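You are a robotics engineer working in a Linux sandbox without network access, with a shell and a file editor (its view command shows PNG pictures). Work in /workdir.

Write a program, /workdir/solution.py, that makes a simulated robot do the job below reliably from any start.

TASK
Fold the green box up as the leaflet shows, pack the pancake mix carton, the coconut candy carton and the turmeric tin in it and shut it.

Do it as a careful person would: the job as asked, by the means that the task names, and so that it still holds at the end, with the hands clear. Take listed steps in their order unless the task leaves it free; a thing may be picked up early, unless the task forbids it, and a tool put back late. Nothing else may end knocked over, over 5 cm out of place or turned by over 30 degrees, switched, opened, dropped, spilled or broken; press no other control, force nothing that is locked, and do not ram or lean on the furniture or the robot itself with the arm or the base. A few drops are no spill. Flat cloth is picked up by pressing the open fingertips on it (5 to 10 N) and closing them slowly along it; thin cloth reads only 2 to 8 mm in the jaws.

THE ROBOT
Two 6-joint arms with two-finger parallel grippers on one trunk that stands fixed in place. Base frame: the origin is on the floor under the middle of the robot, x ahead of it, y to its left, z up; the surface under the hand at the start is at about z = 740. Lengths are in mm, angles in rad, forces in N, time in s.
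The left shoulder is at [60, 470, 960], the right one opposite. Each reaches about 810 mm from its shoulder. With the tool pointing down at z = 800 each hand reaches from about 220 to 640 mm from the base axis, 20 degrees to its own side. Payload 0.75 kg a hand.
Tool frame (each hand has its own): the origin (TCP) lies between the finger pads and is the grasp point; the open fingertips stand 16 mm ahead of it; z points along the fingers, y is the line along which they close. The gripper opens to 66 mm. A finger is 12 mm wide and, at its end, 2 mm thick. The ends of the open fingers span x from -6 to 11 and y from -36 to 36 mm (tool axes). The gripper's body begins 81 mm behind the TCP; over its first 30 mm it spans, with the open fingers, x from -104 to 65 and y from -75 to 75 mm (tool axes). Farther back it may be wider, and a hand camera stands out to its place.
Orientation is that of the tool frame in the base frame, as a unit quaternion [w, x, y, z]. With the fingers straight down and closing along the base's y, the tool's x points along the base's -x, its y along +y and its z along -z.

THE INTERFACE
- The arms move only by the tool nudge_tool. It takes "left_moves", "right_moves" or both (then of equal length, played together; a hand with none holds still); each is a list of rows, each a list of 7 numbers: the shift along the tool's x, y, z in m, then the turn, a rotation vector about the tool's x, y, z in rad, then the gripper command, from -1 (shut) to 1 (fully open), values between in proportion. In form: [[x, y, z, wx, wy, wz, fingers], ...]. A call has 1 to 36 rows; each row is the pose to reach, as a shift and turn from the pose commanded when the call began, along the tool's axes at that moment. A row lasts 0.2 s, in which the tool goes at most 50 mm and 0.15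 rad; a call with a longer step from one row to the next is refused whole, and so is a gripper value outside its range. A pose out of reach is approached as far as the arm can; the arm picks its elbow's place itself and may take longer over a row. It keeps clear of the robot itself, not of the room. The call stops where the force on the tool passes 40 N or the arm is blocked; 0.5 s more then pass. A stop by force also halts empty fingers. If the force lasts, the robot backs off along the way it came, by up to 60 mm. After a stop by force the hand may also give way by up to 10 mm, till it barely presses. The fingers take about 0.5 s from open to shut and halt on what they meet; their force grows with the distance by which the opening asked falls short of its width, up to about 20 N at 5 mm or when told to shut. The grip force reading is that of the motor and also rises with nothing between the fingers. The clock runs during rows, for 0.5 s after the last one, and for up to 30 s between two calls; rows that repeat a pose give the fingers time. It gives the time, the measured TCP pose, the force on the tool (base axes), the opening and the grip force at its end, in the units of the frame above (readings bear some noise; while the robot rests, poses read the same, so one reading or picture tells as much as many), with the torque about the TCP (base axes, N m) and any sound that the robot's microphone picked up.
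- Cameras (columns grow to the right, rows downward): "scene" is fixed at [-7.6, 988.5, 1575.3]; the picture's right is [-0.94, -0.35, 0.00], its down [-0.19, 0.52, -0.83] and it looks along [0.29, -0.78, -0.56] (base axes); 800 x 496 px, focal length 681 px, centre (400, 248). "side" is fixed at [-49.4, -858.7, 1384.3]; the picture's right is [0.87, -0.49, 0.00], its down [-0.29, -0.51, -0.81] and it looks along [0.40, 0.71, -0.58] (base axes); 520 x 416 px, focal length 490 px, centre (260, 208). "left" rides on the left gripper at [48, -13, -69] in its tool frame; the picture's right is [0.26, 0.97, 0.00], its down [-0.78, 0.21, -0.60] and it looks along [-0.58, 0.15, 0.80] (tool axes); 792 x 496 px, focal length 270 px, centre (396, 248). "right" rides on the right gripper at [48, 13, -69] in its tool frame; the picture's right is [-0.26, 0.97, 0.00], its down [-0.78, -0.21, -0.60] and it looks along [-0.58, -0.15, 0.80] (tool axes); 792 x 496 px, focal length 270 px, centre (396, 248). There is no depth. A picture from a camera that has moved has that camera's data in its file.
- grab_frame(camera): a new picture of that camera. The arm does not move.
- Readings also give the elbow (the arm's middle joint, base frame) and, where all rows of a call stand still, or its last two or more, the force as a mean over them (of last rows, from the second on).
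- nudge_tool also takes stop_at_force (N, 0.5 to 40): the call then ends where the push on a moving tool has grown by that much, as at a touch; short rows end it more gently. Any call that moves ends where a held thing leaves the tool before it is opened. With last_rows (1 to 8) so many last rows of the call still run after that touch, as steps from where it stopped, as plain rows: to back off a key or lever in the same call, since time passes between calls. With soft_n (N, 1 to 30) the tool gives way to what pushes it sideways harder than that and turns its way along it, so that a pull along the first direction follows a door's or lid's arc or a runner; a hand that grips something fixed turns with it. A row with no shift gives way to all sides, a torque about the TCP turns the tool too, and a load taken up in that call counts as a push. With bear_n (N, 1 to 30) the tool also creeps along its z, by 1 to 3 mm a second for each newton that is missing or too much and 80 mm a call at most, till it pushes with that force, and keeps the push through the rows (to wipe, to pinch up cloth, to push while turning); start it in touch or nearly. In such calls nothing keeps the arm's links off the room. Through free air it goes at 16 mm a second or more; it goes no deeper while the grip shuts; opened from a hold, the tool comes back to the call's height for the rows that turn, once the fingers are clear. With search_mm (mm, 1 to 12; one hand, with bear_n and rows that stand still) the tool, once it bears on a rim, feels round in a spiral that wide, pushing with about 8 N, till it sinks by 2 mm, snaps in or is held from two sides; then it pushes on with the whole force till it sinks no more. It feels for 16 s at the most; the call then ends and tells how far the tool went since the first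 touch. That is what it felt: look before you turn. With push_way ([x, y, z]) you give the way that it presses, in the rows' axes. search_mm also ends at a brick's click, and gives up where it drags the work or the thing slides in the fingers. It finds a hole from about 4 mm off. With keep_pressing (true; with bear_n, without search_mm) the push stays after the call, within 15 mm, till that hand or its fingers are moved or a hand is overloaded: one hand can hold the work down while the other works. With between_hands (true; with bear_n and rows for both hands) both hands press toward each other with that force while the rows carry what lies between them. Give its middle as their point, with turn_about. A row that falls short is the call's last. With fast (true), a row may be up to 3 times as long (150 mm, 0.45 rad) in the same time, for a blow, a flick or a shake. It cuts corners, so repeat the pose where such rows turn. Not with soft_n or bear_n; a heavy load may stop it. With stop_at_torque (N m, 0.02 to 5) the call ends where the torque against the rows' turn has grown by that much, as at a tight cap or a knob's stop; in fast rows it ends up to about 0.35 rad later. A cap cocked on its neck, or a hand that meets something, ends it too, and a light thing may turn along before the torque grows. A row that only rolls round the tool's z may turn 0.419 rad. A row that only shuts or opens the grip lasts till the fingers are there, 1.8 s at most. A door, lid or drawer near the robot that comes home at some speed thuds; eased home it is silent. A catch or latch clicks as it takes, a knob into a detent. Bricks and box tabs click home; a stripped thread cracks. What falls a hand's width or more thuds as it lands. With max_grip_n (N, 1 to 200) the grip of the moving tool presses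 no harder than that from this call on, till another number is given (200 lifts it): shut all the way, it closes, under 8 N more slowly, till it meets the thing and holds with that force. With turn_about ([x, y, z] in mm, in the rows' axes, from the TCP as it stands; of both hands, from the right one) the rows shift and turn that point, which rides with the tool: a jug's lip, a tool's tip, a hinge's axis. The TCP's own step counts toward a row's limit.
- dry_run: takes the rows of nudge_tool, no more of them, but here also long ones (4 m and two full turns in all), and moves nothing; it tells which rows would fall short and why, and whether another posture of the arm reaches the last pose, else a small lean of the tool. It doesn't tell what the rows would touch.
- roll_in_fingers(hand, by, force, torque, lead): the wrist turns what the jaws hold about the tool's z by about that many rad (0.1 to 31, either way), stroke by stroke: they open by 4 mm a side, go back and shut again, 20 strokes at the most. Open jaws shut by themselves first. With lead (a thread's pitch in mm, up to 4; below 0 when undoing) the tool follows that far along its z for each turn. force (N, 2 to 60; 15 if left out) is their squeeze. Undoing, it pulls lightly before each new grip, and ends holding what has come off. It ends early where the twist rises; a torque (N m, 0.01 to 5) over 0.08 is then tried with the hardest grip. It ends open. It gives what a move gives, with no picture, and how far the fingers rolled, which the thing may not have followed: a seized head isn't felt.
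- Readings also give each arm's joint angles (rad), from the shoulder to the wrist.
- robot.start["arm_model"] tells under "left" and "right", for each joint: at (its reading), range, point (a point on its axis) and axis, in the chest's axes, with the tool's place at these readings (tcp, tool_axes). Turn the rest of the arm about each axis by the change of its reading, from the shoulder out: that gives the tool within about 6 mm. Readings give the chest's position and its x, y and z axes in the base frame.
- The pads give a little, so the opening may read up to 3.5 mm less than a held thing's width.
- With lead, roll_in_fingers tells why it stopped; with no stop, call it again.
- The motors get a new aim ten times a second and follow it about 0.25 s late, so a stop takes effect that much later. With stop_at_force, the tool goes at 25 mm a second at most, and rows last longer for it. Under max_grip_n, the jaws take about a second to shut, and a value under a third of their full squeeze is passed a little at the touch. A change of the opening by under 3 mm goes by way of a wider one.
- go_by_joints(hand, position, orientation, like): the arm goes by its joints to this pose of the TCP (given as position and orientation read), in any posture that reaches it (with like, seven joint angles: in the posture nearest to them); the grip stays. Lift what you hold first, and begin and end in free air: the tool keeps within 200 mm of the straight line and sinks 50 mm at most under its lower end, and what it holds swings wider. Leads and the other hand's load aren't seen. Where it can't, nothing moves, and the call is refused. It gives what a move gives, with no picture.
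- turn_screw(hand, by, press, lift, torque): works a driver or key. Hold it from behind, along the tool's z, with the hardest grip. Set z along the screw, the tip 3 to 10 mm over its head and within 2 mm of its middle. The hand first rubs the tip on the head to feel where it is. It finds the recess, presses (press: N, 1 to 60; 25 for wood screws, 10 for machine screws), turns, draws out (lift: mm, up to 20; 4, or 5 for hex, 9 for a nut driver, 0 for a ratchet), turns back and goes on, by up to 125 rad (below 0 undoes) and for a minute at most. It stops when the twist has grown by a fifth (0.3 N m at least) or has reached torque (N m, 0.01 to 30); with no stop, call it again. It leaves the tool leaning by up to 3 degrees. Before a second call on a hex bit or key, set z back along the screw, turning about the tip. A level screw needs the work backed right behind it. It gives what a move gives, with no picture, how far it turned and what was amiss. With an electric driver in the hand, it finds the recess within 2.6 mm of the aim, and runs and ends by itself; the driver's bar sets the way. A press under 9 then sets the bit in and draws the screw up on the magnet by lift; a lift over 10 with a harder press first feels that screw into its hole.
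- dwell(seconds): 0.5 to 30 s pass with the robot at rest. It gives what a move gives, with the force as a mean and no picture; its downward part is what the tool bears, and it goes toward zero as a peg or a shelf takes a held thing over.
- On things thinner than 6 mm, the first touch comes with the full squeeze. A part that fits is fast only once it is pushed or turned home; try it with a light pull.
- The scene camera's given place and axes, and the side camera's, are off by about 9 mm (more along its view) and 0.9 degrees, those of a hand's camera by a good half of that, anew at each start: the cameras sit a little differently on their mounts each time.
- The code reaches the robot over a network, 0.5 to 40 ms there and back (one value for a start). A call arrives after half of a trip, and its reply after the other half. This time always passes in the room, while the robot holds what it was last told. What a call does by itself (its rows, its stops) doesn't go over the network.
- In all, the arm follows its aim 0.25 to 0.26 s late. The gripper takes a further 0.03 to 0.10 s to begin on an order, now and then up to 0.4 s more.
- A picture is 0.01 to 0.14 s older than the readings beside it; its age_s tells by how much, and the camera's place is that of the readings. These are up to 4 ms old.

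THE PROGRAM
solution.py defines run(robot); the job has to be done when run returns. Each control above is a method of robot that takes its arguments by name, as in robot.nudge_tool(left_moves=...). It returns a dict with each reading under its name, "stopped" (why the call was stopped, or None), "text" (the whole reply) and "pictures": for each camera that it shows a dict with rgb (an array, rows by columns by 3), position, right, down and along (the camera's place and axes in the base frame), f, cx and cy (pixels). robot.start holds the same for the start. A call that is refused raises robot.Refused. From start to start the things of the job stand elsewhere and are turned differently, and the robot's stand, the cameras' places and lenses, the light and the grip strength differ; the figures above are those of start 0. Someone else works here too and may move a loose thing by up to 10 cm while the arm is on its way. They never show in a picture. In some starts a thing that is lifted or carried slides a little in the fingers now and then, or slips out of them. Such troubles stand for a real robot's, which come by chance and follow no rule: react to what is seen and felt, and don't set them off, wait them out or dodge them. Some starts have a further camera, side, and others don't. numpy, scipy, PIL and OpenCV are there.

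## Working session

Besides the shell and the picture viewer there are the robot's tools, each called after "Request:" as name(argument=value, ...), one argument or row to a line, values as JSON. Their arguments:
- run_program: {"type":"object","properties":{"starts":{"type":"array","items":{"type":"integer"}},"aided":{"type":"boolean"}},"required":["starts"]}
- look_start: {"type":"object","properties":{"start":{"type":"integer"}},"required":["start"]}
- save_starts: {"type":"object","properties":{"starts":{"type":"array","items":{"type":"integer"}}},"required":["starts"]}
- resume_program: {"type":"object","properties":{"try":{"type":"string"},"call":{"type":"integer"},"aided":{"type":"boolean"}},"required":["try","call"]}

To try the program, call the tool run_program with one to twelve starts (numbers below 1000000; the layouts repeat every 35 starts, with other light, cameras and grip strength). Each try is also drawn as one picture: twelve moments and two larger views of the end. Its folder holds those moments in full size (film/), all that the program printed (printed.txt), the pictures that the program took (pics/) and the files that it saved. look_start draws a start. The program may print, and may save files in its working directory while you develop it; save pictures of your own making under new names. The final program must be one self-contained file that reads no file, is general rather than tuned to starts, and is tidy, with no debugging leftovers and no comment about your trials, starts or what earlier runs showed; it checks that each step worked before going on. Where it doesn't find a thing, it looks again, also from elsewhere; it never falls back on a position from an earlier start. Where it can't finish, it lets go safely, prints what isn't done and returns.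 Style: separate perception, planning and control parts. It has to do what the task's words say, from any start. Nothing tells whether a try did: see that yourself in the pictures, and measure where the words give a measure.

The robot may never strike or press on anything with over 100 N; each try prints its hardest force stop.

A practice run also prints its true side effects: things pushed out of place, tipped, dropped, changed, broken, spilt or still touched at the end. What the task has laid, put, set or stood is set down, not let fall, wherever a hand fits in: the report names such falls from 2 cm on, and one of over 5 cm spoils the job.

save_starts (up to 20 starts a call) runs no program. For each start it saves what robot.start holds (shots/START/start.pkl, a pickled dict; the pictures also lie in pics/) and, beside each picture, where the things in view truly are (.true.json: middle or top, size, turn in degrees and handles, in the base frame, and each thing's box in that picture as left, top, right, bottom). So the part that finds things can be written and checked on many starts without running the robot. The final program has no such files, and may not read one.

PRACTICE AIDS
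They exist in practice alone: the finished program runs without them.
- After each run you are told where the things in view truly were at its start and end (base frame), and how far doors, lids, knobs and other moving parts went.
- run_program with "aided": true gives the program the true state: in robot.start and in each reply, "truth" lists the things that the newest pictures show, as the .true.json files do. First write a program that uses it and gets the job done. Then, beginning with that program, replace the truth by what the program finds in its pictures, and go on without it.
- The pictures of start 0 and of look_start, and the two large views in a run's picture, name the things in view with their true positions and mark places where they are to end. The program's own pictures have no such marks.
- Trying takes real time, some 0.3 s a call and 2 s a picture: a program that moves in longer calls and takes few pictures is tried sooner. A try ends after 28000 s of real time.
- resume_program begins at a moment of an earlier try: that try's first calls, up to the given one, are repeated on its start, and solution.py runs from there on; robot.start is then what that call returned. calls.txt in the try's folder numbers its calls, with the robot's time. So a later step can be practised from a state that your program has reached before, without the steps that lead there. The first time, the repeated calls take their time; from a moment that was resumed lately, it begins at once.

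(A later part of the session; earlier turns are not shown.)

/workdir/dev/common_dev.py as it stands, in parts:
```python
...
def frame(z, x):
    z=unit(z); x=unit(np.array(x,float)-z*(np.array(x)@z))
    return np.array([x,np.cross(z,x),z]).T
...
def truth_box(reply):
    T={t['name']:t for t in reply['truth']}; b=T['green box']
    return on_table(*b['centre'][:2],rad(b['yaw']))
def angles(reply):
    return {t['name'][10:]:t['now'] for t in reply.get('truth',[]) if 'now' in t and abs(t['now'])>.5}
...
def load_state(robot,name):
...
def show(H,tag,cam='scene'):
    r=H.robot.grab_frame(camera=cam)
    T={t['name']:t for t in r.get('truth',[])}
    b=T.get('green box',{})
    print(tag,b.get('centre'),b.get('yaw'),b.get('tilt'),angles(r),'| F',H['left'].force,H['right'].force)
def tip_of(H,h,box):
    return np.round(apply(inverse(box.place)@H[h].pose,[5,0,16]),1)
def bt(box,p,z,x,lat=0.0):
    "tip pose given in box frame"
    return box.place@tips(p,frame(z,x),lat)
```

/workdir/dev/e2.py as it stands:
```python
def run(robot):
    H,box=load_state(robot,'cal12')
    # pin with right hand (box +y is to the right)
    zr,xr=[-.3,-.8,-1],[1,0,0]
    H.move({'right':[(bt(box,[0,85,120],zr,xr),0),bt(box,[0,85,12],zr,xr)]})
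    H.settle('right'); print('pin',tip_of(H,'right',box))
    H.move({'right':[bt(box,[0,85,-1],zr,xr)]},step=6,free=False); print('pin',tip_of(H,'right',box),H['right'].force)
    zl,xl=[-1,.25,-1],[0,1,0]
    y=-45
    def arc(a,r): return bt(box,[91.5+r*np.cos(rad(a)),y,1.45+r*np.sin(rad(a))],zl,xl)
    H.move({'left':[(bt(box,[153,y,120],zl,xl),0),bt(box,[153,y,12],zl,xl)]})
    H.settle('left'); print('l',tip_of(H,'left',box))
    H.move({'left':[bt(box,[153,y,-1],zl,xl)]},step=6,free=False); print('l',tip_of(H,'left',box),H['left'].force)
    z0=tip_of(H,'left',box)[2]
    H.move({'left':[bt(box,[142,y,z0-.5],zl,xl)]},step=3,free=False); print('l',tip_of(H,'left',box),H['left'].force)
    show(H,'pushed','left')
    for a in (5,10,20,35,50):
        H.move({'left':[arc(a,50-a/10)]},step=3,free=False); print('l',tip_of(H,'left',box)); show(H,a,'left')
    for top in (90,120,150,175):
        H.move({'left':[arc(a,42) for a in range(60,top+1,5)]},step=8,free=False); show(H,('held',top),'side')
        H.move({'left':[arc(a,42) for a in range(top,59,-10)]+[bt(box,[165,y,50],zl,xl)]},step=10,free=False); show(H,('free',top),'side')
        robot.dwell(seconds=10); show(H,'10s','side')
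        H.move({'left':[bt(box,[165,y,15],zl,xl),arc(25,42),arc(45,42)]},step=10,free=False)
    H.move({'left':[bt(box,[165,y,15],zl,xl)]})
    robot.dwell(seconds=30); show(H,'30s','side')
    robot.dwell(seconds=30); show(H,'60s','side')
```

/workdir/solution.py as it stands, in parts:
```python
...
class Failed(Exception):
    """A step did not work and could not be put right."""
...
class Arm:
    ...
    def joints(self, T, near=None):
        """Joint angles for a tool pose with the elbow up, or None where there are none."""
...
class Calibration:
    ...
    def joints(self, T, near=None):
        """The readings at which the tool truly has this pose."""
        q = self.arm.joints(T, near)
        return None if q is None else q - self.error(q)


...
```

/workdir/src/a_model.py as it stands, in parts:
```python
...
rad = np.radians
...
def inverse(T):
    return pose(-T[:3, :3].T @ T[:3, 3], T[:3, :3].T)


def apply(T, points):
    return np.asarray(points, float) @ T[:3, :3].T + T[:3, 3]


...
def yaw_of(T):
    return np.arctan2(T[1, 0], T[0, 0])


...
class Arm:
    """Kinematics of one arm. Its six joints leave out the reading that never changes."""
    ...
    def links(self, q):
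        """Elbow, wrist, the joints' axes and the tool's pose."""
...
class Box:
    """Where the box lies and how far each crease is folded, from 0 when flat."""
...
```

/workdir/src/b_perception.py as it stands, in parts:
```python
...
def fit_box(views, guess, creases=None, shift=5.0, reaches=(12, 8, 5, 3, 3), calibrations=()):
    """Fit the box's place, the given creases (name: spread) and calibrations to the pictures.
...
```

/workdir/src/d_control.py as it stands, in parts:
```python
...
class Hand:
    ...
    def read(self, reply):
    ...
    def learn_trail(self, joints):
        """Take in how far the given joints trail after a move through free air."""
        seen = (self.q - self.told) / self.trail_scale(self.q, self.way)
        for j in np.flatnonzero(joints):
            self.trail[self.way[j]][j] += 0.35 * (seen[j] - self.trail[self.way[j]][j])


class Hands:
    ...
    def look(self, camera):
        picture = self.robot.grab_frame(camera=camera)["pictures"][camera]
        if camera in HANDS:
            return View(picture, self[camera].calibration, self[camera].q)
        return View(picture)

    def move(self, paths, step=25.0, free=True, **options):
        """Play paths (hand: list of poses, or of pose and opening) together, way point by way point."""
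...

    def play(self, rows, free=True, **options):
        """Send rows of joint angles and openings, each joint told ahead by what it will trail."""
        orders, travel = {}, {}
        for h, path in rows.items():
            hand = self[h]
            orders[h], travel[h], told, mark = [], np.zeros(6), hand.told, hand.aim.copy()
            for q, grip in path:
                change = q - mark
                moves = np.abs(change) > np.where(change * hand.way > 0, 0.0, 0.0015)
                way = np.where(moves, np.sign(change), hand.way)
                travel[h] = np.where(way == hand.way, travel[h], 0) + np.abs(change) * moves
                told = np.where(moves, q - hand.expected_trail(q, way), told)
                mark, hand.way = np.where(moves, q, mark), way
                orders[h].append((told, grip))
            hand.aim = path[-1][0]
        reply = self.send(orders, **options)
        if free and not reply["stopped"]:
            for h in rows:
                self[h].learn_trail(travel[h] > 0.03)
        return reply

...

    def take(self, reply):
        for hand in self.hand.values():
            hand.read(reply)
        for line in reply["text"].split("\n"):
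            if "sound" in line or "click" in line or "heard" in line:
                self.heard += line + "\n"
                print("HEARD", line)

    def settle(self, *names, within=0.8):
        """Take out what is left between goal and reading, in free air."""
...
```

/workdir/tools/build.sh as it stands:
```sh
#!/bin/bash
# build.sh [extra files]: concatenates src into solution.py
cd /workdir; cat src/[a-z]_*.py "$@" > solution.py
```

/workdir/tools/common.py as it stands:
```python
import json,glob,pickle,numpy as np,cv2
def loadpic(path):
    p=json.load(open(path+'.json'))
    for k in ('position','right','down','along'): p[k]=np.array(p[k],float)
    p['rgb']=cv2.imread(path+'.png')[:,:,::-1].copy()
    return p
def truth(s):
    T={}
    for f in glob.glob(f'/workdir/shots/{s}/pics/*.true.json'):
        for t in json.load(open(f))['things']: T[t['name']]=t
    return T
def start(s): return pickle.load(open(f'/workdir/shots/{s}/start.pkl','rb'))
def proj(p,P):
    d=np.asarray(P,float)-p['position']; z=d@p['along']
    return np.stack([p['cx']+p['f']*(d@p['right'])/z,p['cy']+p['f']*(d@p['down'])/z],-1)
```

View /workdir/tmp/a.png

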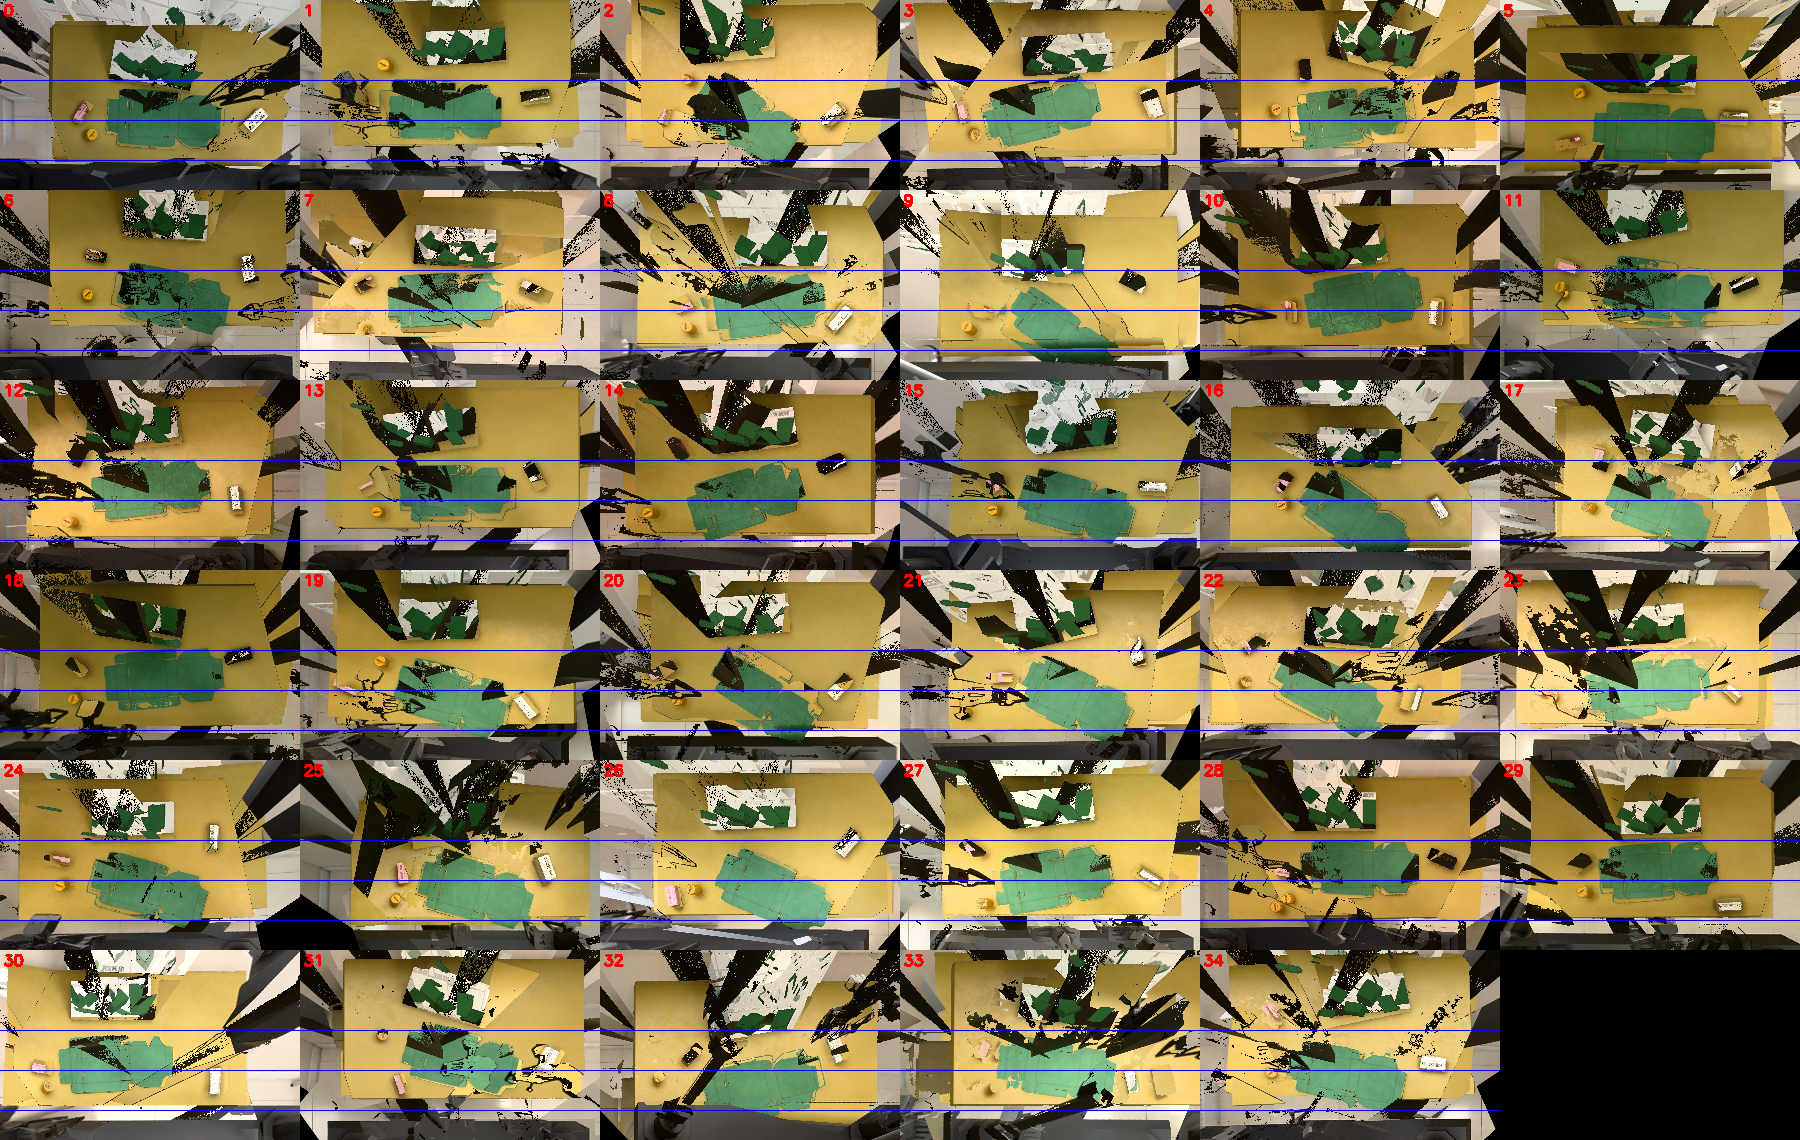

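```bash
cd /workdir
python3 - <<'E'
s=open('/workdir/src/d_control.py').read()
s=s.replace('''    def play(self, rows''','''    def swing(self, name, T, grip=None):
        """Go to a pose by the shortest way in joint angles."""
        hand = self[name]
        q = hand.calibration.joints(T)
        if q is None:
            raise Failed(f"the {name} hand cannot reach {np.round(T[:3, 3])}")
        count = int(np.abs(q - hand.aim).max() / 0.09) + 2
        grip = hand.grip if grip is None else grip
        return self.play({name: [(hand.aim + (q - hand.aim) * i / count, grip) for i in range(1, count + 1)]})

    def play(self, rows''')
open('/workdir/src/d_control.py','w').write(s)
s=open('/workdir/dev/e2.py').read()
s=s.replace("zl,xl=[-1,.25,-1],[0,1,0]","zl,xl=[-1,.25,-1],[0,-1,0]")
s=s.replace("H.move({'left':[(bt(box,[153,y,120],zl,xl),0),bt(box,[153,y,12],zl,xl)]})","H.swing('left',bt(box,[153,y,120],zl,xl),0); H.move({'left':[bt(box,[153,y,12],zl,xl)]})")
s=s.replace("bt(box,[0,85,-1],zr,xr)","bt(box,[0,85,-3],zr,xr)")
open('/workdir/dev/e2.py','w').write(s)
E
tools/build.sh dev/common_dev.py dev/e2.py
python3 - <<'E'
import sys; sys.path.insert(0,'/workdir')
from solution import *
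class R: start=None
H,box=load_state(R,'cal12')
for xl in ([0,1,0],[0,-1,0]):
  for p in ([153,-45,120],[153,-45,0],[50,-45,5]): print(xl,H['left'].calibration.joints(bt(box,p,[-1,.25,-1],xl)))
E
```

```text
[0, 1, 0] [ 1.301579    0.28101012  2.12528604 -1.19402891  0.77983226 -2.43651787]
[0, 1, 0] [ 1.301579    0.63316331  2.11030436 -1.55706909  0.71529926 -1.94611757]
[0, 1, 0] [ 1.02792835  0.66448561  1.98545274 -1.69208468  0.59097378 -2.08688186]
[0, -1, 0] [ 1.30979792  0.30024973  2.08652688 -1.17196765  0.79197914  0.68232984]
[0, -1, 0] [ 1.30979792  0.64247563  2.07343802 -1.51797676  0.71915924  1.15356169]
[0, -1, 0] [ 1.04189308  0.67447834  1.95108383 -1.64278783  0.59495198  1.00994403]
```

Request:
resume_program(
  try="runs/007_start12",
  call=32,
  aided=true,
)

```text
start 12: the program crashed; ended at 72 s after 7 calls; force stops 0; side effects: kit box is still touched; picture: runs/009_start12/film.png
truly, at the start (base frame, mm): green box middle [459.0, 78.0, 741.0], turned -175.0 degrees; pancake mix carton middle [408.0, -432.0, 752.0], turned -172.0 degrees; green box inside top [459.0, 76.0, 743.0], turned -175.0 degrees; coconut candy carton middle [631.0, 349.0, 750.0], turned -27.0 degrees; turmeric tin middle [300.0, 374.0, 751.0], turned -114.0 degrees; green box right back ear middle [353.0, -55.0, 741.0], turned to 0.0 degrees (shut 90.0, open 0.0); green box right lid wing middle [374.0, -176.0, 741.0], turned to 0.0 degrees (shut 90.0, open 0.0); green box back wall middle [470.0, -45.0, 741.0], turned to -0.0 degrees (shut 90.0, open 0.0); green box right front ear middle [330.0, 189.0, 741.0], turned to -0.0 degrees (shut 90.0, open 0.0); green box right side middle [341.0, 67.0, 741.0], turned to 0.0 degrees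 (shut 90.0, open 0.0); green box lid middle [481.0, -162.0, 741.0], turned to 0.0 degrees (shut 90.0, open 0.0); green box inner wall middle [441.0, 260.0, 741.0], turned to -0.0 degrees (shut 90.0, open 0.0); green box wall top middle [444.0, 230.0, 741.0], turned to -0.0 degrees (shut 90.0, open 0.0); green box front wall middle [447.0, 201.0, 741.0], turned to -0.0 degrees (shut 90.0, open 0.0); green box lid flap middle [492.0, -275.0, 741.0], turned to 0.0 degrees (shut 90.0, open 0.0); green box left back ear middle [588.0, -33.0, 741.0], turned to 0.0 degrees (shut 90.0, open 0.0)
truly, at the end (base frame, mm): green box middle [461.0, 81.0, 741.0], turned -175.0 degrees; pancake mix carton middle [408.0, -432.0, 752.0], turned -172.0 degrees; green box inside top [461.0, 79.0, 743.0], turned -175.0 degrees; coconut candy carton middle [631.0, 349.0, 750.0], turned -27.0 degrees; turmeric tin middle [300.0, 374.0, 751.0], turned -114.0 degrees; green box back wall middle [472.0, -42.0, 741.0], turned to 0.0 degrees (shut 90.0, open 0.0); green box right side middle [343.0, 69.0, 742.0], turned to 0.0 degrees (shut 90.0, open 0.0); green box right back ear middle [355.0, -53.0, 742.0], turned to 0.0 degrees (shut 90.0, open 0.0); green box left back ear middle [590.0, -30.0, 742.0], turned to 0.0 degrees (shut 90.0, open 0.0); green box right front ear middle [332.0, 191.0, 742.0], turned to -0.0 degrees (shut 90.0, open 0.0); green box lid middle [483.0, -160.0, 741.0], turned to -0.0 degrees (shut 90.0, open 0.0); green box left side middle [578.0, 92.0, 742.0], turned to 0.0 degrees (shut 90.0, open 0.0); green box right lid wing middle [376.0, -173.0, 742.0], turned to 0.0 degrees (shut 90.0, open 0.0); green box left lid wing middle [591.0, -153.0, 742.0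], turned to 0.0 degrees (shut 90.0, open 0.0); green box front wall middle [449.0, 203.0, 742.0], turned to -0.0 degrees (shut 90.0, open 0.0); green box wall top middle [446.0, 233.0, 742.0], turned to -0.0 degrees (shut 90.0, open 0.0)
truly, parts that move: green box right back ear turns from 90 (shut) to 0 (open) degrees: 0 at the start, 0 to 0 on the way, 0 at the end; green box right lid wing turns from 90 (shut) to 0 (open) degrees: 0 at the start, 0 to 0 on the way, 0 at the end; green box back wall turns from 90 (shut) to 0 (open) degrees: -0 at the start, -0 to -0 on the way, 0 at the end; green box right front ear turns from 90 (shut) to 0 (open) degrees: -0 at the start, -0 to -0 on the way, -0 at the end; green box right side turns from 90 (shut) to 0 (open) degrees: 0 at the start, 0 to 0 on the way, 0 at the end; green box lid turns from 90 (shut) to 0 (open) degrees: 0 at the start, 0 to 0 on the way, -0 at the end; green box inner wall turns from 90 (shut) to 0 (open) degrees: -0 at the start, -0 to -0 on the way, -0 at the end; green box wall top turns from 90 (shut) to 0 (open) degrees: -0 at the start, -0 to -0 on the way, -0 at the end
pin [ 1.5 85.4  9.8]
pin [-2.1 81.8  4.1] [-3.6 -3.9  5.7]
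stopped: None ["left hand out of reach, approached as far as the arm can: row 3 (row 3: the arm would meet the robot's body; short by 23.0 mm and 0.0 rad)"]
Traceback (most recent call last):
  File "solution.py", line 670, in run
    H.swing('left',bt(box,[153,y,120],zl,xl),0); H.move({'left':[bt(box,[153,y,12],zl,xl)]})
                                                 ~~~~~~^^^^^^^^^^^^^^^^^^^^^^^^^^^^^^^^^^^^^
  File "solution.py", line 519, in move
    return self.play(rows, free, **options)
           ~~~~~~~~~^^^^^^^^^^^^^^^^^^^^^^^
  File "solution.py", line 549, in play
    self[h].learn_trail(travel[h] > 0.03)
    ~~~~~~~~~~~~~~~~~~~^^^^^^^^^^^^^^^^^^
  File "solution.py", line 480, in learn_trail
    self.trail[self.way[j]][j] += 0.35 * (seen[j] - self.trail[self.way[j]][j])
    ~~~~~~~~~~^^^^^^^^^^^^^
KeyError: np.float64(0.0)
```

```bash
cd /workdir; cat > tools/t4.py <<'E'
import sys,pickle; sys.path.insert(0,'/workdir/src'); sys.path.insert(0,'/workdir/tools')
from a_model import *
from common import *
L=pickle.load(open('runs/006_start12/log.pkl','rb')); a=Arm('left',L['start'])
k=0
for e in L['log']:
    if e['tag'] in('z','x','press'):
        r=e['r']; q=np.array(r['left_joint angles'])[a.JOINTS]; qc=a.joints(e['cmd'])
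        el,wr,ax,T=a.links(q); P=np.array([a.shoulder,a.shoulder,el,wr,wr,wr])
        tau=np.cross(ax,(T[:3,3]-P)/1000)@r['left_wrist_force']+ax@r['left_moment']
        k+=1
        if (k%4==0 and e['tag']!='press') or (e['tag']=='press' and 750<e['cmd'][2,3]+12<770 and k<85): print(e['tag'],np.round(1000*(q-qc)).astype(int),np.round(tau,2))
        if r['stopped']: break
ims=[]
for s,c in ((3,'scene'),(9,'side'),(13,'scene'),(1,'scene')):
    p=start(s)['pictures'][c]; im=p['rgb'][:,:,::-1].copy(); im=(255*(im/255.)**.6).astype(np.uint8)
    for z,col in ((833,(0,0,255)),(783,(0,255,0))):
        pts=proj(p,[[170,-600,z],[170,600,z],[-300,600,z],[-300,-600,z]]); cv2.polylines(im,[pts.astype(np.int32)],True,col,1)
    ims.append(cv2.resize(im,(800,496)))
cv2.imwrite('tmp/a.png',np.vstack([np.hstack(ims[:2]),np.hstack(ims[2:])]))
E
python3 tools/t4.py
```

```text
z [ 3 -7 -5  0 10  0] [ 0.06  0.04  0.57 -0.01  0.44 -0.01]
z [ 1 -9 -9  0  9  0] [ 0.04 -0.37 -0.3  -0.02 -0.03 -0.  ]
z [ 1 -8 -8  0  8  0] [ 0.37 -0.64 -0.38  0.13  0.05 -0.  ]
z [ 0  7  0  0 -2  0] [ 0.25  0.43  0.59  0.11  0.18 -0.  ]
z [ 0 27  3  0 -1  0] [0.46 0.72 0.59 0.17 0.06 0.  ]
z [ 0 34  4  0 -1  0] [ 0.04  0.74  0.47  0.01 -0.04 -0.01]
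z [ 0 38  0  0 -1  0] [-0.13  0.92  0.45 -0.07 -0.13  0.  ]
z [ 0 31  0  0  6 -2] [ 0.08  0.55  0.01  0.05 -0.22  0.01]
z [  0  11 -10   0  10  -2] [ 0.1   0.2  -0.5   0.04 -0.36  0.01]
z [  0  -7 -11   0  10  -2] [ 0.37 -0.25 -0.28  0.15 -0.03 -0.01]
x [ -1  -6 -10   0   9  -3] [-0.26 -0.51 -0.46 -0.08 -0.05 -0.01]
x [ -4  10 -15   0   9  -8] [-0.25 -0.29 -0.61 -0.09 -0.24 -0.  ]
x [ 2  3  2  0  3 -2] [ 0.03  0.35  1.21 -0.02  0.72 -0.03]
x [ 3 -7  0  0  1  2] [0.11 0.2  1.2  0.09 0.72 0.05]
x [  3 -11   6   2  -2   2] [ 0.31  0.29  1.2   0.09  0.7  -0.01]
x [-3  2 -8  2  7 -5] [-0.07 -0.39 -0.74 -0.09 -0.31 -0.05]
x [ -3  17 -10   2   9  -5] [ 0.29 -0.02 -1.03  0.14 -0.67  0.01]
press [  1  -6 -12  10   8 -11] [ 0.07 -0.95 -0.5  -0.02  0.04 -0.02]
press [  1  -7 -12  10   6 -11] [-0.42 -0.44 -0.43 -0.14 -0.07  0.  ]
press [  1 -11 -10  10  10 -11] [-0.36 -3.   -1.16 -0.15  0.3  -0.03]
press [ -1 -19  -9  12  15 -11] [-0.13 -4.73 -0.77 -0.06  1.13 -0.02]
press [ -1 -26  -9  12  22 -11] [-0.21 -6.77 -0.77 -0.04  1.8  -0.02]
press [ -1 -34  -8  12  27 -11] [-0.53 -8.01 -0.07 -0.19  2.66 -0.06]
```

View /workdir/tmp/a.png

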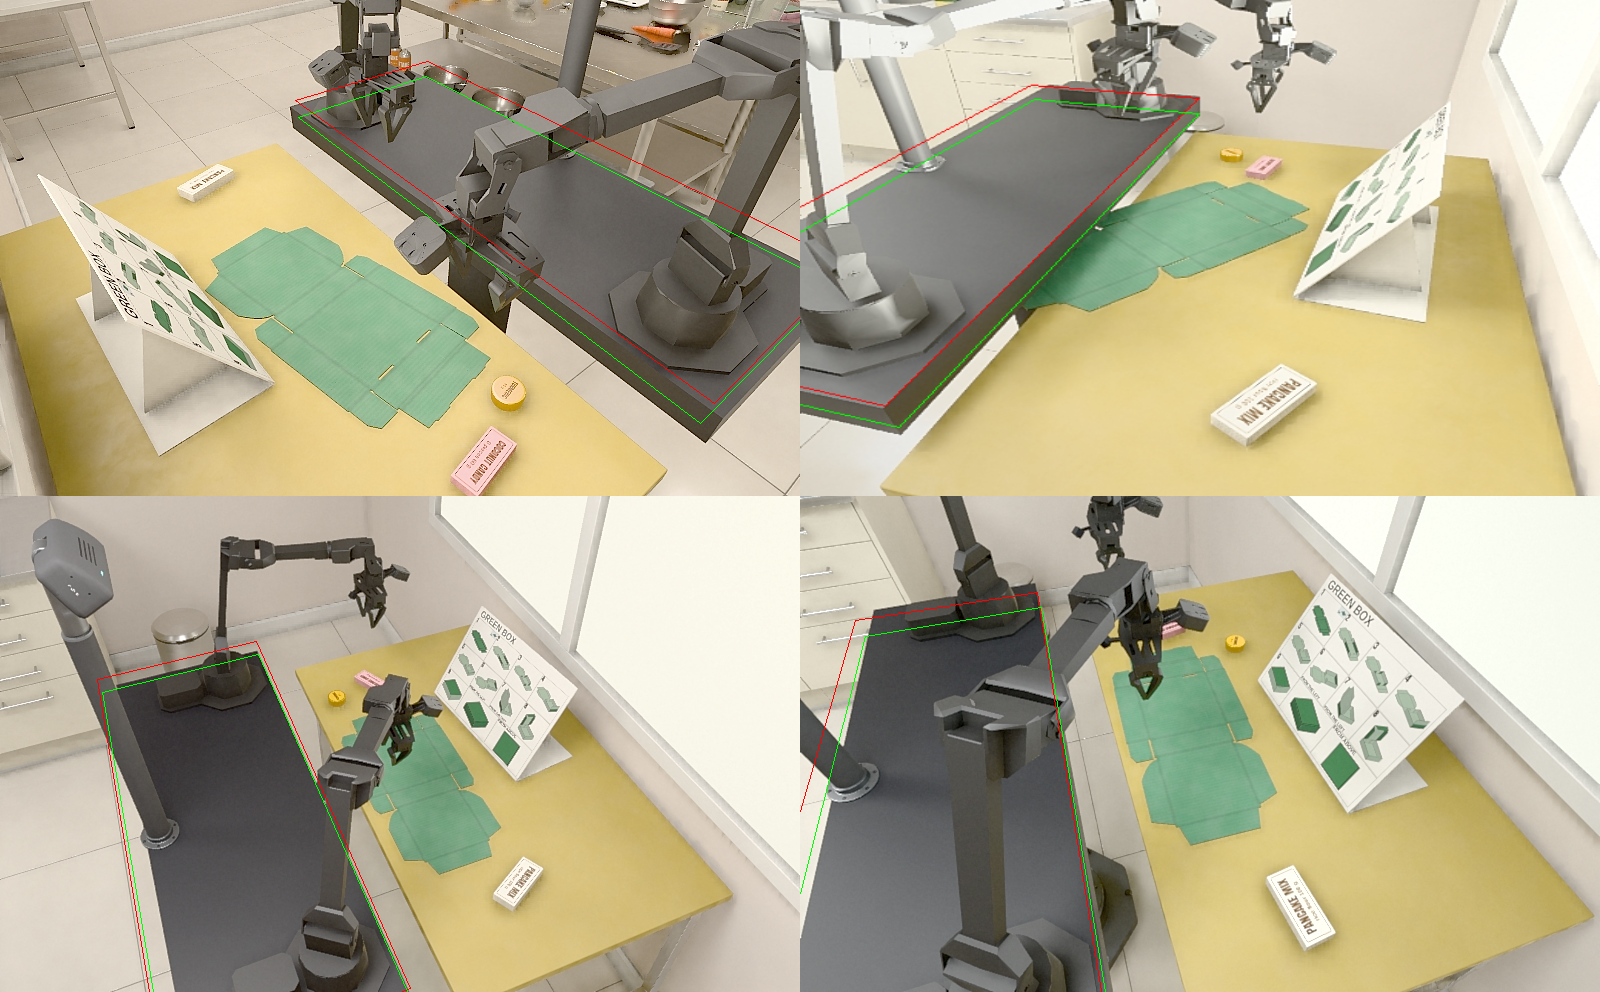

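```bash
cd /workdir
python3 - <<'E'
s=open('/workdir/src/d_control.py').read()
s=s.replace("self[h].learn_trail(travel[h] > 0.03)","self[h].learn_trail((travel[h] > 0.03) & (self[h].way != 0))")
open('/workdir/src/d_control.py','w').write(s)
E
cat > dev/e2.py <<'E'
def run(robot):
    H,box=load_state(robot,'cal12')
    zr,xr=[-.3,-.8,-1],[1,0,0]
    H.move({'right':[(bt(box,[0,85,120],zr,xr),0),bt(box,[0,85,12],zr,xr)]})
    H.settle('right'); print('pin',tip_of(H,'right',box))
    H.move({'right':[bt(box,[0,85,-3],zr,xr)]},step=6,free=False); print('pin',tip_of(H,'right',box),H['right'].force)
    zl,xl=[-.15,.35,-1],[0,-1,0]
    lat=33*np.sign(frame(zl,xl)[0,1])
    y=-45
    P=lambda p: bt(box,p,zl,xl,lat)
    tip=lambda: np.round(apply(inverse(box.place)@H['left'].pose,[5,lat,16]),1)
    def arc(a,r): return P([91.5+r*np.cos(rad(a)),y,1.45+r*np.sin(rad(a))])
    H.swing('left',P([153,y,100]),66)
    box,n,d=fit_box([H.look('left')],box); print(box.place[:2,3],np.degrees(yaw_of(box.place)),n,d)
    H.move({'left':[P([153,y,12])]})
    H.settle('left'); print('l',tip())
    H.move({'left':[P([153,y,-1])]},step=6,free=False); print('l',tip(),H['left'].force)
    z0=tip()[2]
    H.move({'left':[P([142,y,z0-.5])]},step=3,free=False); print('l',tip(),H['left'].force)
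    show(H,'pushed','left')
    for a in (5,10,20,35,50):
        H.move({'left':[arc(a,50-a/10)]},step=3,free=False); print('l',tip()); show(H,a,'left')
    for top in (90,120,150,170):
        H.move({'left':[arc(a,42) for a in range(60,top+1,5)]},step=8,free=False); show(H,('held',top),'side')
        H.move({'left':[arc(a,42) for a in range(top,59,-10)]+[P([155,y,30])]},step=10,free=False); show(H,('free',top),'side')
        robot.dwell(seconds=10); show(H,'10s','side')
        H.move({'left':[P([155,y,15]),arc(25,42),arc(45,42)]},step=10,free=False)
    H.move({'left':[P([155,y,15])]})
    robot.dwell(seconds=30); show(H,'30s','side')
    robot.dwell(seconds=30); show(H,'60s','side')
E
tools/build.sh dev/common_dev.py dev/e2.py
```

```text
(no output)
```

Request:
resume_program(
  try="runs/007_start12",
  call=32,
  aided=true,
)

```text
start 12: the program ran to its end; ended at 221 s after 54 calls; force stops 0; side effects: kit box is still touched; picture: runs/010_start12/film.png
truly, at the start (base frame, mm): green box middle [459.0, 78.0, 741.0], turned -175.0 degrees; pancake mix carton middle [408.0, -432.0, 752.0], turned -172.0 degrees; green box inside top [459.0, 76.0, 743.0], turned -175.0 degrees; coconut candy carton middle [631.0, 349.0, 750.0], turned -27.0 degrees; turmeric tin middle [300.0, 374.0, 751.0], turned -114.0 degrees; green box right back ear middle [353.0, -55.0, 741.0], turned to 0.0 degrees (shut 90.0, open 0.0); green box right lid wing middle [374.0, -176.0, 741.0], turned to 0.0 degrees (shut 90.0, open 0.0); green box back wall middle [470.0, -45.0, 741.0], turned to -0.0 degrees (shut 90.0, open 0.0); green box right front ear middle [330.0, 189.0, 741.0], turned to -0.0 degrees (shut 90.0, open 0.0); green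 box right side middle [341.0, 67.0, 741.0], turned to 0.0 degrees (shut 90.0, open 0.0); green box lid middle [481.0, -162.0, 741.0], turned to 0.0 degrees (shut 90.0, open 0.0); green box inner wall middle [441.0, 260.0, 741.0], turned to -0.0 degrees (shut 90.0, open 0.0); green box wall top middle [444.0, 230.0, 741.0], turned to -0.0 degrees (shut 90.0, open 0.0); green box front wall middle [447.0, 201.0, 741.0], turned to -0.0 degrees (shut 90.0, open 0.0); green box lid flap middle [492.0, -275.0, 741.0], turned to 0.0 degrees (shut 90.0, open 0.0); green box left back ear middle [588.0, -33.0, 741.0], turned to 0.0 degrees (shut 90.0, open 0.0)
truly, at the end (base frame, mm): green box middle [464.0, 82.0, 741.0], turned -176.0 degrees; pancake mix carton middle [408.0, -432.0, 752.0], turned -172.0 degrees; green box inside top [464.0, 81.0, 743.0], turned -176.0 degrees; coconut candy carton middle [631.0, 349.0, 750.0], turned -27.0 degrees; turmeric tin middle [300.0, 374.0, 751.0], turned -114.0 degrees; green box back wall middle [473.0, -41.0, 741.0], turned to 0.0 degrees (shut 90.0, open 0.0); green box right side middle [346.0, 73.0, 742.0], turned to 0.2 degrees (shut 90.0, open 0.0); green box right back ear middle [355.0, -49.0, 742.0], turned to 0.0 degrees (shut 90.0, open 0.0); green box left back ear middle [591.0, -31.0, 742.0], turned to 0.0 degrees (shut 90.0, open 0.0); green box lid middle [482.0, -158.0, 741.0], turned to -0.0 degrees (shut 90.0, open 0.0); green box left side middle [581.0, 91.0, 742.0], turned to 0.0 degrees (shut 90.0, open 0.0); green box front wall middle [454.0, 205.0, 742.0], turned to -0.0 degrees (shut 90.0, open 0.0); green box wall top middle [452.0, 235.0, 742.0], turned to -0.0 degrees (shut 90.0, open 0.0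); green box right lid wing middle [375.0, -170.0, 741.0], turned to 0.0 degrees (shut 90.0, open 0.0); green box left lid wing middle [590.0, -154.0, 742.0], turned to -0.0 degrees (shut 90.0, open 0.0); green box inner wall middle [450.0, 264.0, 742.0], turned to 0.0 degrees (shut 90.0, open 0.0)
truly, parts that move: green box right back ear turns from 90 (shut) to 0 (open) degrees: 0 at the start, 0 to 0 on the way, 0 at the end; green box right lid wing turns from 90 (shut) to 0 (open) degrees: 0 at the start, 0 to 0 on the way, 0 at the end; green box back wall turns from 90 (shut) to 0 (open) degrees: -0 at the start, -0 to -0 on the way, 0 at the end; green box right front ear turns from 90 (shut) to 0 (open) degrees: -0 at the start, -0 to -0 on the way, 0 at the end; green box right side turns from 90 (shut) to 0 (open) degrees: 0 at the start, 0 to 0.2 on the way, 0.2 at the end; green box lid turns from 90 (shut) to 0 (open) degrees: 0 at the start, 0 to 0 on the way, -0 at the end; green box inner wall turns from 90 (shut) to 0 (open) degrees: -0 at the start, -0 to -0 on the way, 0 at the end; green box wall top turns from 90 (shut) to 0 (open) degrees: -0 at the start, -0 to -0 on the way, -0 at the end
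pin [ 1.5 85.4  9.8]
pin [-2.1 81.8  4.1] [-3.6 -3.9  5.7]
[460.63031988  79.7547367 ] -175.07586529366313 113 {'x': np.float64(1.0268391538412827), 'y': np.float64(2.2352365077848764), 'yaw': np.float64(0.005497402431038595)}
l [153.3 -45.5  11.9]
l [151.8 -46.1   2.6] [-4.4  7.  14. ]
l [145.5 -43.4   2.7] [-6.2  3.   7.6]
pushed [461.0, 81.0, 741.0] -175.0 0 {} | F [-6.2  3.   7.6] [-3.1 -2.6  4.6]
l [138.8 -44.7   7.9]
5 [463.0, 81.0, 741.0] -176.0 0 {} | F [ 0.9 -0.8 -1.6] [-3.4 -2.   3.3]
l [137.2 -43.9  11.6]
10 [463.0, 81.0, 741.0] -176.0 0 {} | F [-0.3 -1.  -2.7] [-1.8 -2.9  4.6]
l [135.3 -45.7  19.4]
20 [463.0, 81.0, 741.0] -176.0 0 {} | F [-0.9  0.1 -1.8] [-2.2 -2.6  4.8]
l [128.6 -46.3  29.5]
35 [463.0, 81.0, 741.0] -176.0 0 {} | F [-0.2 -0.8 -2.6] [-2.4 -2.4  3.6]
l [119.8 -46.   37.3]
50 [463.0, 82.0, 741.0] -176.0 0 {} | F [ 0.3 -0.7 -2.1] [-2.2 -2.4  4.2]
('held', 90) [463.0, 82.0, 741.0] -176.0 0 {} | F [-2.5  1.6  0.8] [-1.7 -2.2  5.1]
('free', 90) [463.0, 82.0, 741.0] -176.0 0 {} | F [ 2.  -3.4 -1.9] [-0.6 -1.9  5.2]
10s [463.0, 82.0, 741.0] -176.0 0 {} | F [ 2.  -3.4 -1.9] [-0.6 -1.9  5.2]
('held', 120) [463.0, 82.0, 741.0] -176.0 0 {} | F [-2.7  1.3  1.1] [-1.2 -1.1  6.6]
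('free', 120) [463.0, 82.0, 741.0] -176.0 0 {} | F [ 2.8 -2.3 -2.5] [-1.3 -1.6  6.2]
10s [463.0, 82.0, 741.0] -176.0 0 {} | F [ 2.8 -2.3 -2.5] [-1.3 -1.6  6.2]
('held', 150) [463.0, 82.0, 741.0] -176.0 0 {} | F [-2.7  1.8  1.9] [-0.5 -1.5  6.3]
('free', 150) [463.0, 82.0, 741.0] -176.0 0 {} | F [ 4.6 -1.9 -1.2] [-1.  -1.7  7. ]
10s [463.0, 82.0, 741.0] -176.0 0 {} | F [ 4.6 -1.9 -1.2] [-1.  -1.7  7. ]
('held', 170) [463.0, 82.0, 741.0] -176.0 0 {} | F [-2.   1.3  1.4] [-1.  -0.9  5.7]
('free', 170) [463.0, 82.0, 741.0] -176.0 0 {} | F [ 3.  -2.4 -1.7] [-0.9 -1.4  5.6]
10s [464.0, 82.0, 741.0] -176.0 0 {} | F [ 3.  -2.4 -1.7] [-0.9 -1.4  5.6]
30s [464.0, 82.0, 741.0] -176.0 0 {} | F [ 1.7 -1.9 -2.4] [-0.7 -1.9  5.9]
60s [464.0, 82.0, 741.0] -176.0 0 {} | F [ 1.7 -1.9 -2.4] [-0.7 -1.9  5.9]
```

```bash
cd /workdir; ls runs/010_start12/pics | grep left.png; python3 -c "
import cv2,numpy as np,glob
f=sorted(glob.glob('runs/010_start12/pics/*left.png'))
ims=[cv2.resize(cv2.imread(x)[130:290,200:560],None,fx=2,fy=2,interpolation=cv2.INTER_CUBIC) for x in f[-6:-4]]
cv2.imwrite('tmp/a.png',(255*(np.hstack(ims)/255.)**.7).astype(np.uint8))"
```

```text
051_left.png
055_left.png
057_left.png
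060_left.png
062_left.png
064_left.png
066_left.png
```

View /workdir/tmp/a.png

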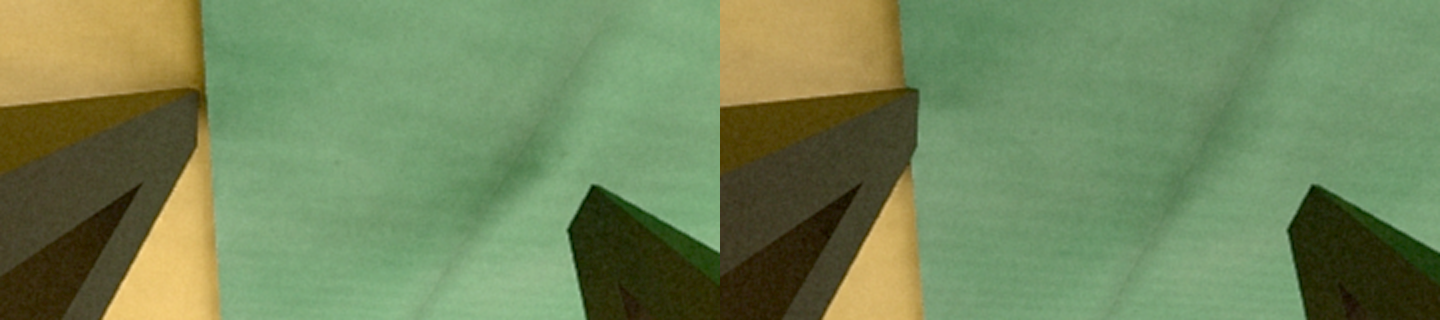

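```bash
cd /workdir; cat > dev/e2.py <<'E'
def run(robot):
    H,box=load_state(robot,'cal12')
    zr,xr=[-.3,-.8,-1],[1,0,0]
    H.move({'right':[(bt(box,[-20,75,120],zr,xr),0),bt(box,[-20,75,12],zr,xr)]})
    H.settle('right')
    H.move({'right':[bt(box,[-20,75,-8],zr,xr)]},step=6,free=False); print('pin',tip_of(H,'right',box),H['right'].force)
    zl,xl=[-.15,.35,-1],[0,-1,0]
    sg=np.sign(frame(zl,xl)[0,1])
    y=-45
    P=lambda p,w=66: bt(box,p,zl,xl,sg*w/2)
    tip=lambda: (np.round(apply(inverse(box.place)@H['left'].pose,[5,sg*H['left'].width/2,16]),1),H['left'].width,H['left'].force)
    H.swing('left',P([153,y,100]),66)
    box,n,d=fit_box([H.look('left')],box); print(box.place[:2,3],np.degrees(yaw_of(box.place)),n)
    H.move({'left':[P([151,y,10])]})
    H.settle('left'); print('l',tip())
    H.move({'left':[P([151,y,1])]},step=6,free=False); print('l',tip())
    H.move({'left':[(P([151,y,1]),0),P([151,y,1]),P([151,y,1])]},free=False,max_grip_n=4); print('l',tip())
    show(H,'pushed','left')
    for z in (6,12,20,30,40):
        H.move({'left':[P([151,y,z])]},step=3,free=False); print('l',tip()); show(H,z,'left')
    def arc(a,r): return P([91.5+r*np.cos(rad(a)),y,1.45+r*np.sin(rad(a))])
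    H.move({'left':[(P([155,y,40]),66),P([155,y,40])]},free=False); show(H,'let go','side')
    for top in (90,120,150,170):
        H.move({'left':[P([155,y,15]),arc(25,48),arc(45,45)]},step=10,free=False)
        H.move({'left':[arc(a,42) for a in range(60,top+1,5)]},step=8,free=False); show(H,('held',top),'side')
        H.move({'left':[arc(a,42) for a in range(top,59,-10)]+[P([155,y,30])]},step=10,free=False); show(H,('free',top),'side')
    robot.dwell(seconds=30); show(H,'30s','side')
    robot.dwell(seconds=30); show(H,'60s','side')
E
tools/build.sh dev/common_dev.py dev/e2.py
```

```text
(no output)
```

Request:
resume_program(
  try="runs/007_start12",
  call=32,
  aided=true,
)

```text
start 12: the program ran to its end; ended at 187 s after 50 calls; force stops 0; side effects: kit box is still touched; picture: runs/011_start12/film.png
truly, at the start (base frame, mm): green box middle [459.0, 78.0, 741.0], turned -175.0 degrees; pancake mix carton middle [408.0, -432.0, 752.0], turned -172.0 degrees; green box inside top [459.0, 76.0, 743.0], turned -175.0 degrees; coconut candy carton middle [631.0, 349.0, 750.0], turned -27.0 degrees; turmeric tin middle [300.0, 374.0, 751.0], turned -114.0 degrees; green box right back ear middle [353.0, -55.0, 741.0], turned to 0.0 degrees (shut 90.0, open 0.0); green box right lid wing middle [374.0, -176.0, 741.0], turned to 0.0 degrees (shut 90.0, open 0.0); green box back wall middle [470.0, -45.0, 741.0], turned to -0.0 degrees (shut 90.0, open 0.0); green box right front ear middle [330.0, 189.0, 741.0], turned to -0.0 degrees (shut 90.0, open 0.0); green box right side middle [341.0, 67.0, 741.0], turned to 0.0 degrees (shut 90.0, open 0.0); green box lid middle [481.0, -162.0, 741.0], turned to 0.0 degrees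 (shut 90.0, open 0.0); green box inner wall middle [441.0, 260.0, 741.0], turned to -0.0 degrees (shut 90.0, open 0.0); green box wall top middle [444.0, 230.0, 741.0], turned to -0.0 degrees (shut 90.0, open 0.0); green box front wall middle [447.0, 201.0, 741.0], turned to -0.0 degrees (shut 90.0, open 0.0); green box lid flap middle [492.0, -275.0, 741.0], turned to 0.0 degrees (shut 90.0, open 0.0); green box left back ear middle [588.0, -33.0, 741.0], turned to 0.0 degrees (shut 90.0, open 0.0)
truly, at the end (base frame, mm): green box middle [470.0, 83.0, 741.0], turned -177.0 degrees; pancake mix carton middle [408.0, -432.0, 752.0], turned -172.0 degrees; green box inside top [470.0, 81.0, 743.0], turned -177.0 degrees; coconut candy carton middle [631.0, 349.0, 750.0], turned -27.0 degrees; turmeric tin middle [300.0, 374.0, 751.0], turned -114.0 degrees; green box back wall middle [475.0, -40.0, 741.0], turned to 0.0 degrees (shut 90.0, open 0.0); green box right side middle [352.0, 78.0, 742.0], turned to 0.4 degrees (shut 90.0, open 0.0); green box left back ear middle [593.0, -34.0, 742.0], turned to 0.1 degrees (shut 90.0, open 0.0); green box left side middle [588.0, 88.0, 742.0], turned to 0.1 degrees (shut 90.0, open 0.0); green box right back ear middle [357.0, -45.0, 742.0], turned to 0.1 degrees (shut 90.0, open 0.0); green box lid middle [481.0, -158.0, 742.0], turned to -0.0 degrees (shut 90.0, open 0.0); green box front wall middle [465.0, 206.0, 742.0], turned to 0.0 degrees (shut 90.0, open 0.0); green box left lid wing middle [588.0, -157.0, 742.0], turned to 0.0 degrees (shut 90.0, open 0.0); green box wall top middle [463.0, 236.0, 742.0], turned to -0.0 degrees (shut 90.0, open 0.0); green box inner wall middle [462.0, 265.0, 742.0], turned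 to -0.0 degrees (shut 90.0, open 0.0); green box right lid wing middle [373.0, -166.0, 742.0], turned to 0.0 degrees (shut 90.0, open 0.0)
truly, parts that move: green box right back ear turns from 90 (shut) to 0 (open) degrees: 0 at the start, 0 to 0.1 on the way, 0.1 at the end; green box right lid wing turns from 90 (shut) to 0 (open) degrees: 0 at the start, 0 to 0 on the way, 0 at the end; green box back wall turns from 90 (shut) to 0 (open) degrees: -0 at the start, -0 to 0.1 on the way, 0 at the end; green box right front ear turns from 90 (shut) to 0 (open) degrees: -0 at the start, -0 to 0.1 on the way, 0.1 at the end; green box right side turns from 90 (shut) to 0 (open) degrees: 0 at the start, 0 to 0.5 on the way, 0.4 at the end; green box lid turns from 90 (shut) to 0 (open) degrees: 0 at the start, -0.1 to 0 on the way, -0 at the end; green box inner wall turns from 90 (shut) to 0 (open) degrees: -0 at the start, -0 to -0 on the way, -0 at the end; green box wall top turns from 90 (shut) to 0 (open) degrees: -0 at the start, -0 to -0 on the way, -0 at the end
pin [-24.2  70.6   3.9] [-4.5 -5.4  9.9]
[461.99078782  80.57274504] -174.92554440988715 124
l (array([150.9, -43.9,  11.3]), 66.1, array([ 2.3, -2. , -1.7]))
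l (array([150.6, -45. ,   2.4]), 65.8, array([-0.2,  3.7,  8.3]))
l (array([136.6, -44.4,   2.5]), 22.6, array([-7.6,  2.9,  9. ]))
pushed [468.0, 82.0, 741.0] -176.0 0 {} | F [-7.6  2.9  9. ] [-1.1 -2.3  7.9]
l (array([121. , -47.8,  10.1]), 0.3, array([ 0.8, -1. , -3.4]))
6 [470.0, 82.0, 741.0] -177.0 0 {} | F [ 0.8 -1.  -3.4] [-0.8 -2.4  7.4]
l (array([120.3, -47.5,  16. ]), 0.3, array([ 0.8, -0.7, -1.9]))
12 [470.0, 82.0, 741.0] -177.0 0 {} | F [ 0.8 -0.7 -1.9] [-2.5 -3.1  9. ]
l (array([120.3, -47.6,  24. ]), 0.3, array([ 0.5, -0.3, -2.4]))
20 [470.0, 82.0, 741.0] -177.0 0 {} | F [ 0.5 -0.3 -2.4] [-1.3 -2.6  9.1]
l (array([120.2, -47.7,  33.8]), 0.3, array([ 1.2, -1.2, -2.2]))
30 [470.0, 82.0, 741.0] -177.0 0 {} | F [ 1.2 -1.2 -2.2] [-1.6 -3.   8.8]
l (array([118.1, -43.6,  46.6]), 0.3, array([-0.1, -1.1, -3.1]))
40 [470.0, 82.0, 741.0] -177.0 0 {} | F [-0.1 -1.1 -3.1] [-1.5 -4.2  7.9]
let go [470.0, 82.0, 741.0] -177.0 0 {} | F [ 1.7 -2.4 -1.7] [ 0.3 -2.7  8.7]
('held', 90) [470.0, 83.0, 741.0] -177.0 0 {} | F [-1.7  1.9 -0.2] [-0.7 -3.2  9.1]
('free', 90) [470.0, 83.0, 741.0] -177.0 0 {} | F [ 1.9 -1.4 -1.7] [-0.9 -2.6  8.5]
('held', 120) [470.0, 83.0, 741.0] -177.0 0 {} | F [-1.9  2.7  0.2] [-1.3 -2.1  8. ]
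('free', 120) [470.0, 83.0, 741.0] -177.0 0 {} | F [ 1.8 -2.6 -1.1] [-0.9 -3.1  9.9]
('held', 150) [470.0, 83.0, 741.0] -177.0 0 {} | F [-3.   1.6  1.3] [-1.  -0.9 10.2]
('free', 150) [470.0, 83.0, 741.0] -177.0 0 {} | F [ 1.9 -1.8 -1.2] [ 0.1 -2.   9.3]
('held', 170) [470.0, 83.0, 741.0] -177.0 0 {} | F [-2.8  1.4  1.2] [-1.3 -2.5  8.7]
('free', 170) [470.0, 83.0, 741.0] -177.0 0 {} | F [ 3.  -3.1 -2.4] [-0.4 -2.6 10.2]
30s [470.0, 83.0, 741.0] -177.0 0 {} | F [ 3.  -3.1 -2.4] [-0.4 -2.6 10.2]
60s [470.0, 83.0, 741.0] -177.0 0 {} | F [ 3.  -3.1 -2.4] [-0.4 -2.6 10.2]
```

```bash
cd /workdir; python3 - <<'E'
s=open('/workdir/src/d_control.py').read()
s=s.replace('''    def take(self, reply):
''','''    def take(self, reply):
        self.reply = reply
''')
open('/workdir/src/d_control.py','w').write(s)
E
cat > dev/e3.py <<'E'
def run(robot):
    H,box=load_state(robot,'cal12')
    y=-45; w=61
    def P(b,z,w=66,x=84):
        zl=[-np.sin(rad(b)),0,-np.cos(rad(b))]; xl=[0,-1,0]
        return bt(box,[x,y,z],zl,xl,-np.sign(frame(zl,xl)[0,1])*w/2)
    sg=np.sign(frame([0,0,-1],[0,-1,0])[0,1])
    def rep(t):
        T=inverse(box.place)@H['left'].pose; W=H['left'].width
        b=[x for x in H.reply['truth'] if x['name']=='green box']
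        print(t,np.round(apply(T,[5,-sg*W/2,16]),1),np.round(apply(T,[5,sg*W/2,16]),1),W,H['left'].force,angles(H.reply),b and b[0]['centre'])
    H.swing('left',P(2.5,100),66); H.look('left')
    for grip in (4,10):
        H.move({'left':[(P(2.5,12),66)]}); H.settle('left'); rep('over')
        H.move({'left':[P(2.5,-1)]},step=6,free=False); rep('down')
        H.move({'left':[(P(2.5,-1),0),P(2.5,-1),P(2.5,-1)]},free=False,max_grip_n=grip); rep('shut')
        w=H['left'].width; x=84+(66-w)/2
        for b in (0,-3,-6,-10,-15,-20,-30):
            H.move({'left':[P(b,-2,w,x)]},step=3,free=False); rep(b)
        show(H,'end','left')
        H.move({'left':[(P(-30,-2,w,x),66),P(-30,20),P(2.5,60)]},free=False); show(H,'let go','left')
        if angles(H.reply): break
        box=Box(truth_box(H.reply))
E
tools/build.sh dev/common_dev.py dev/e3.py
```

```text
(no output)
```

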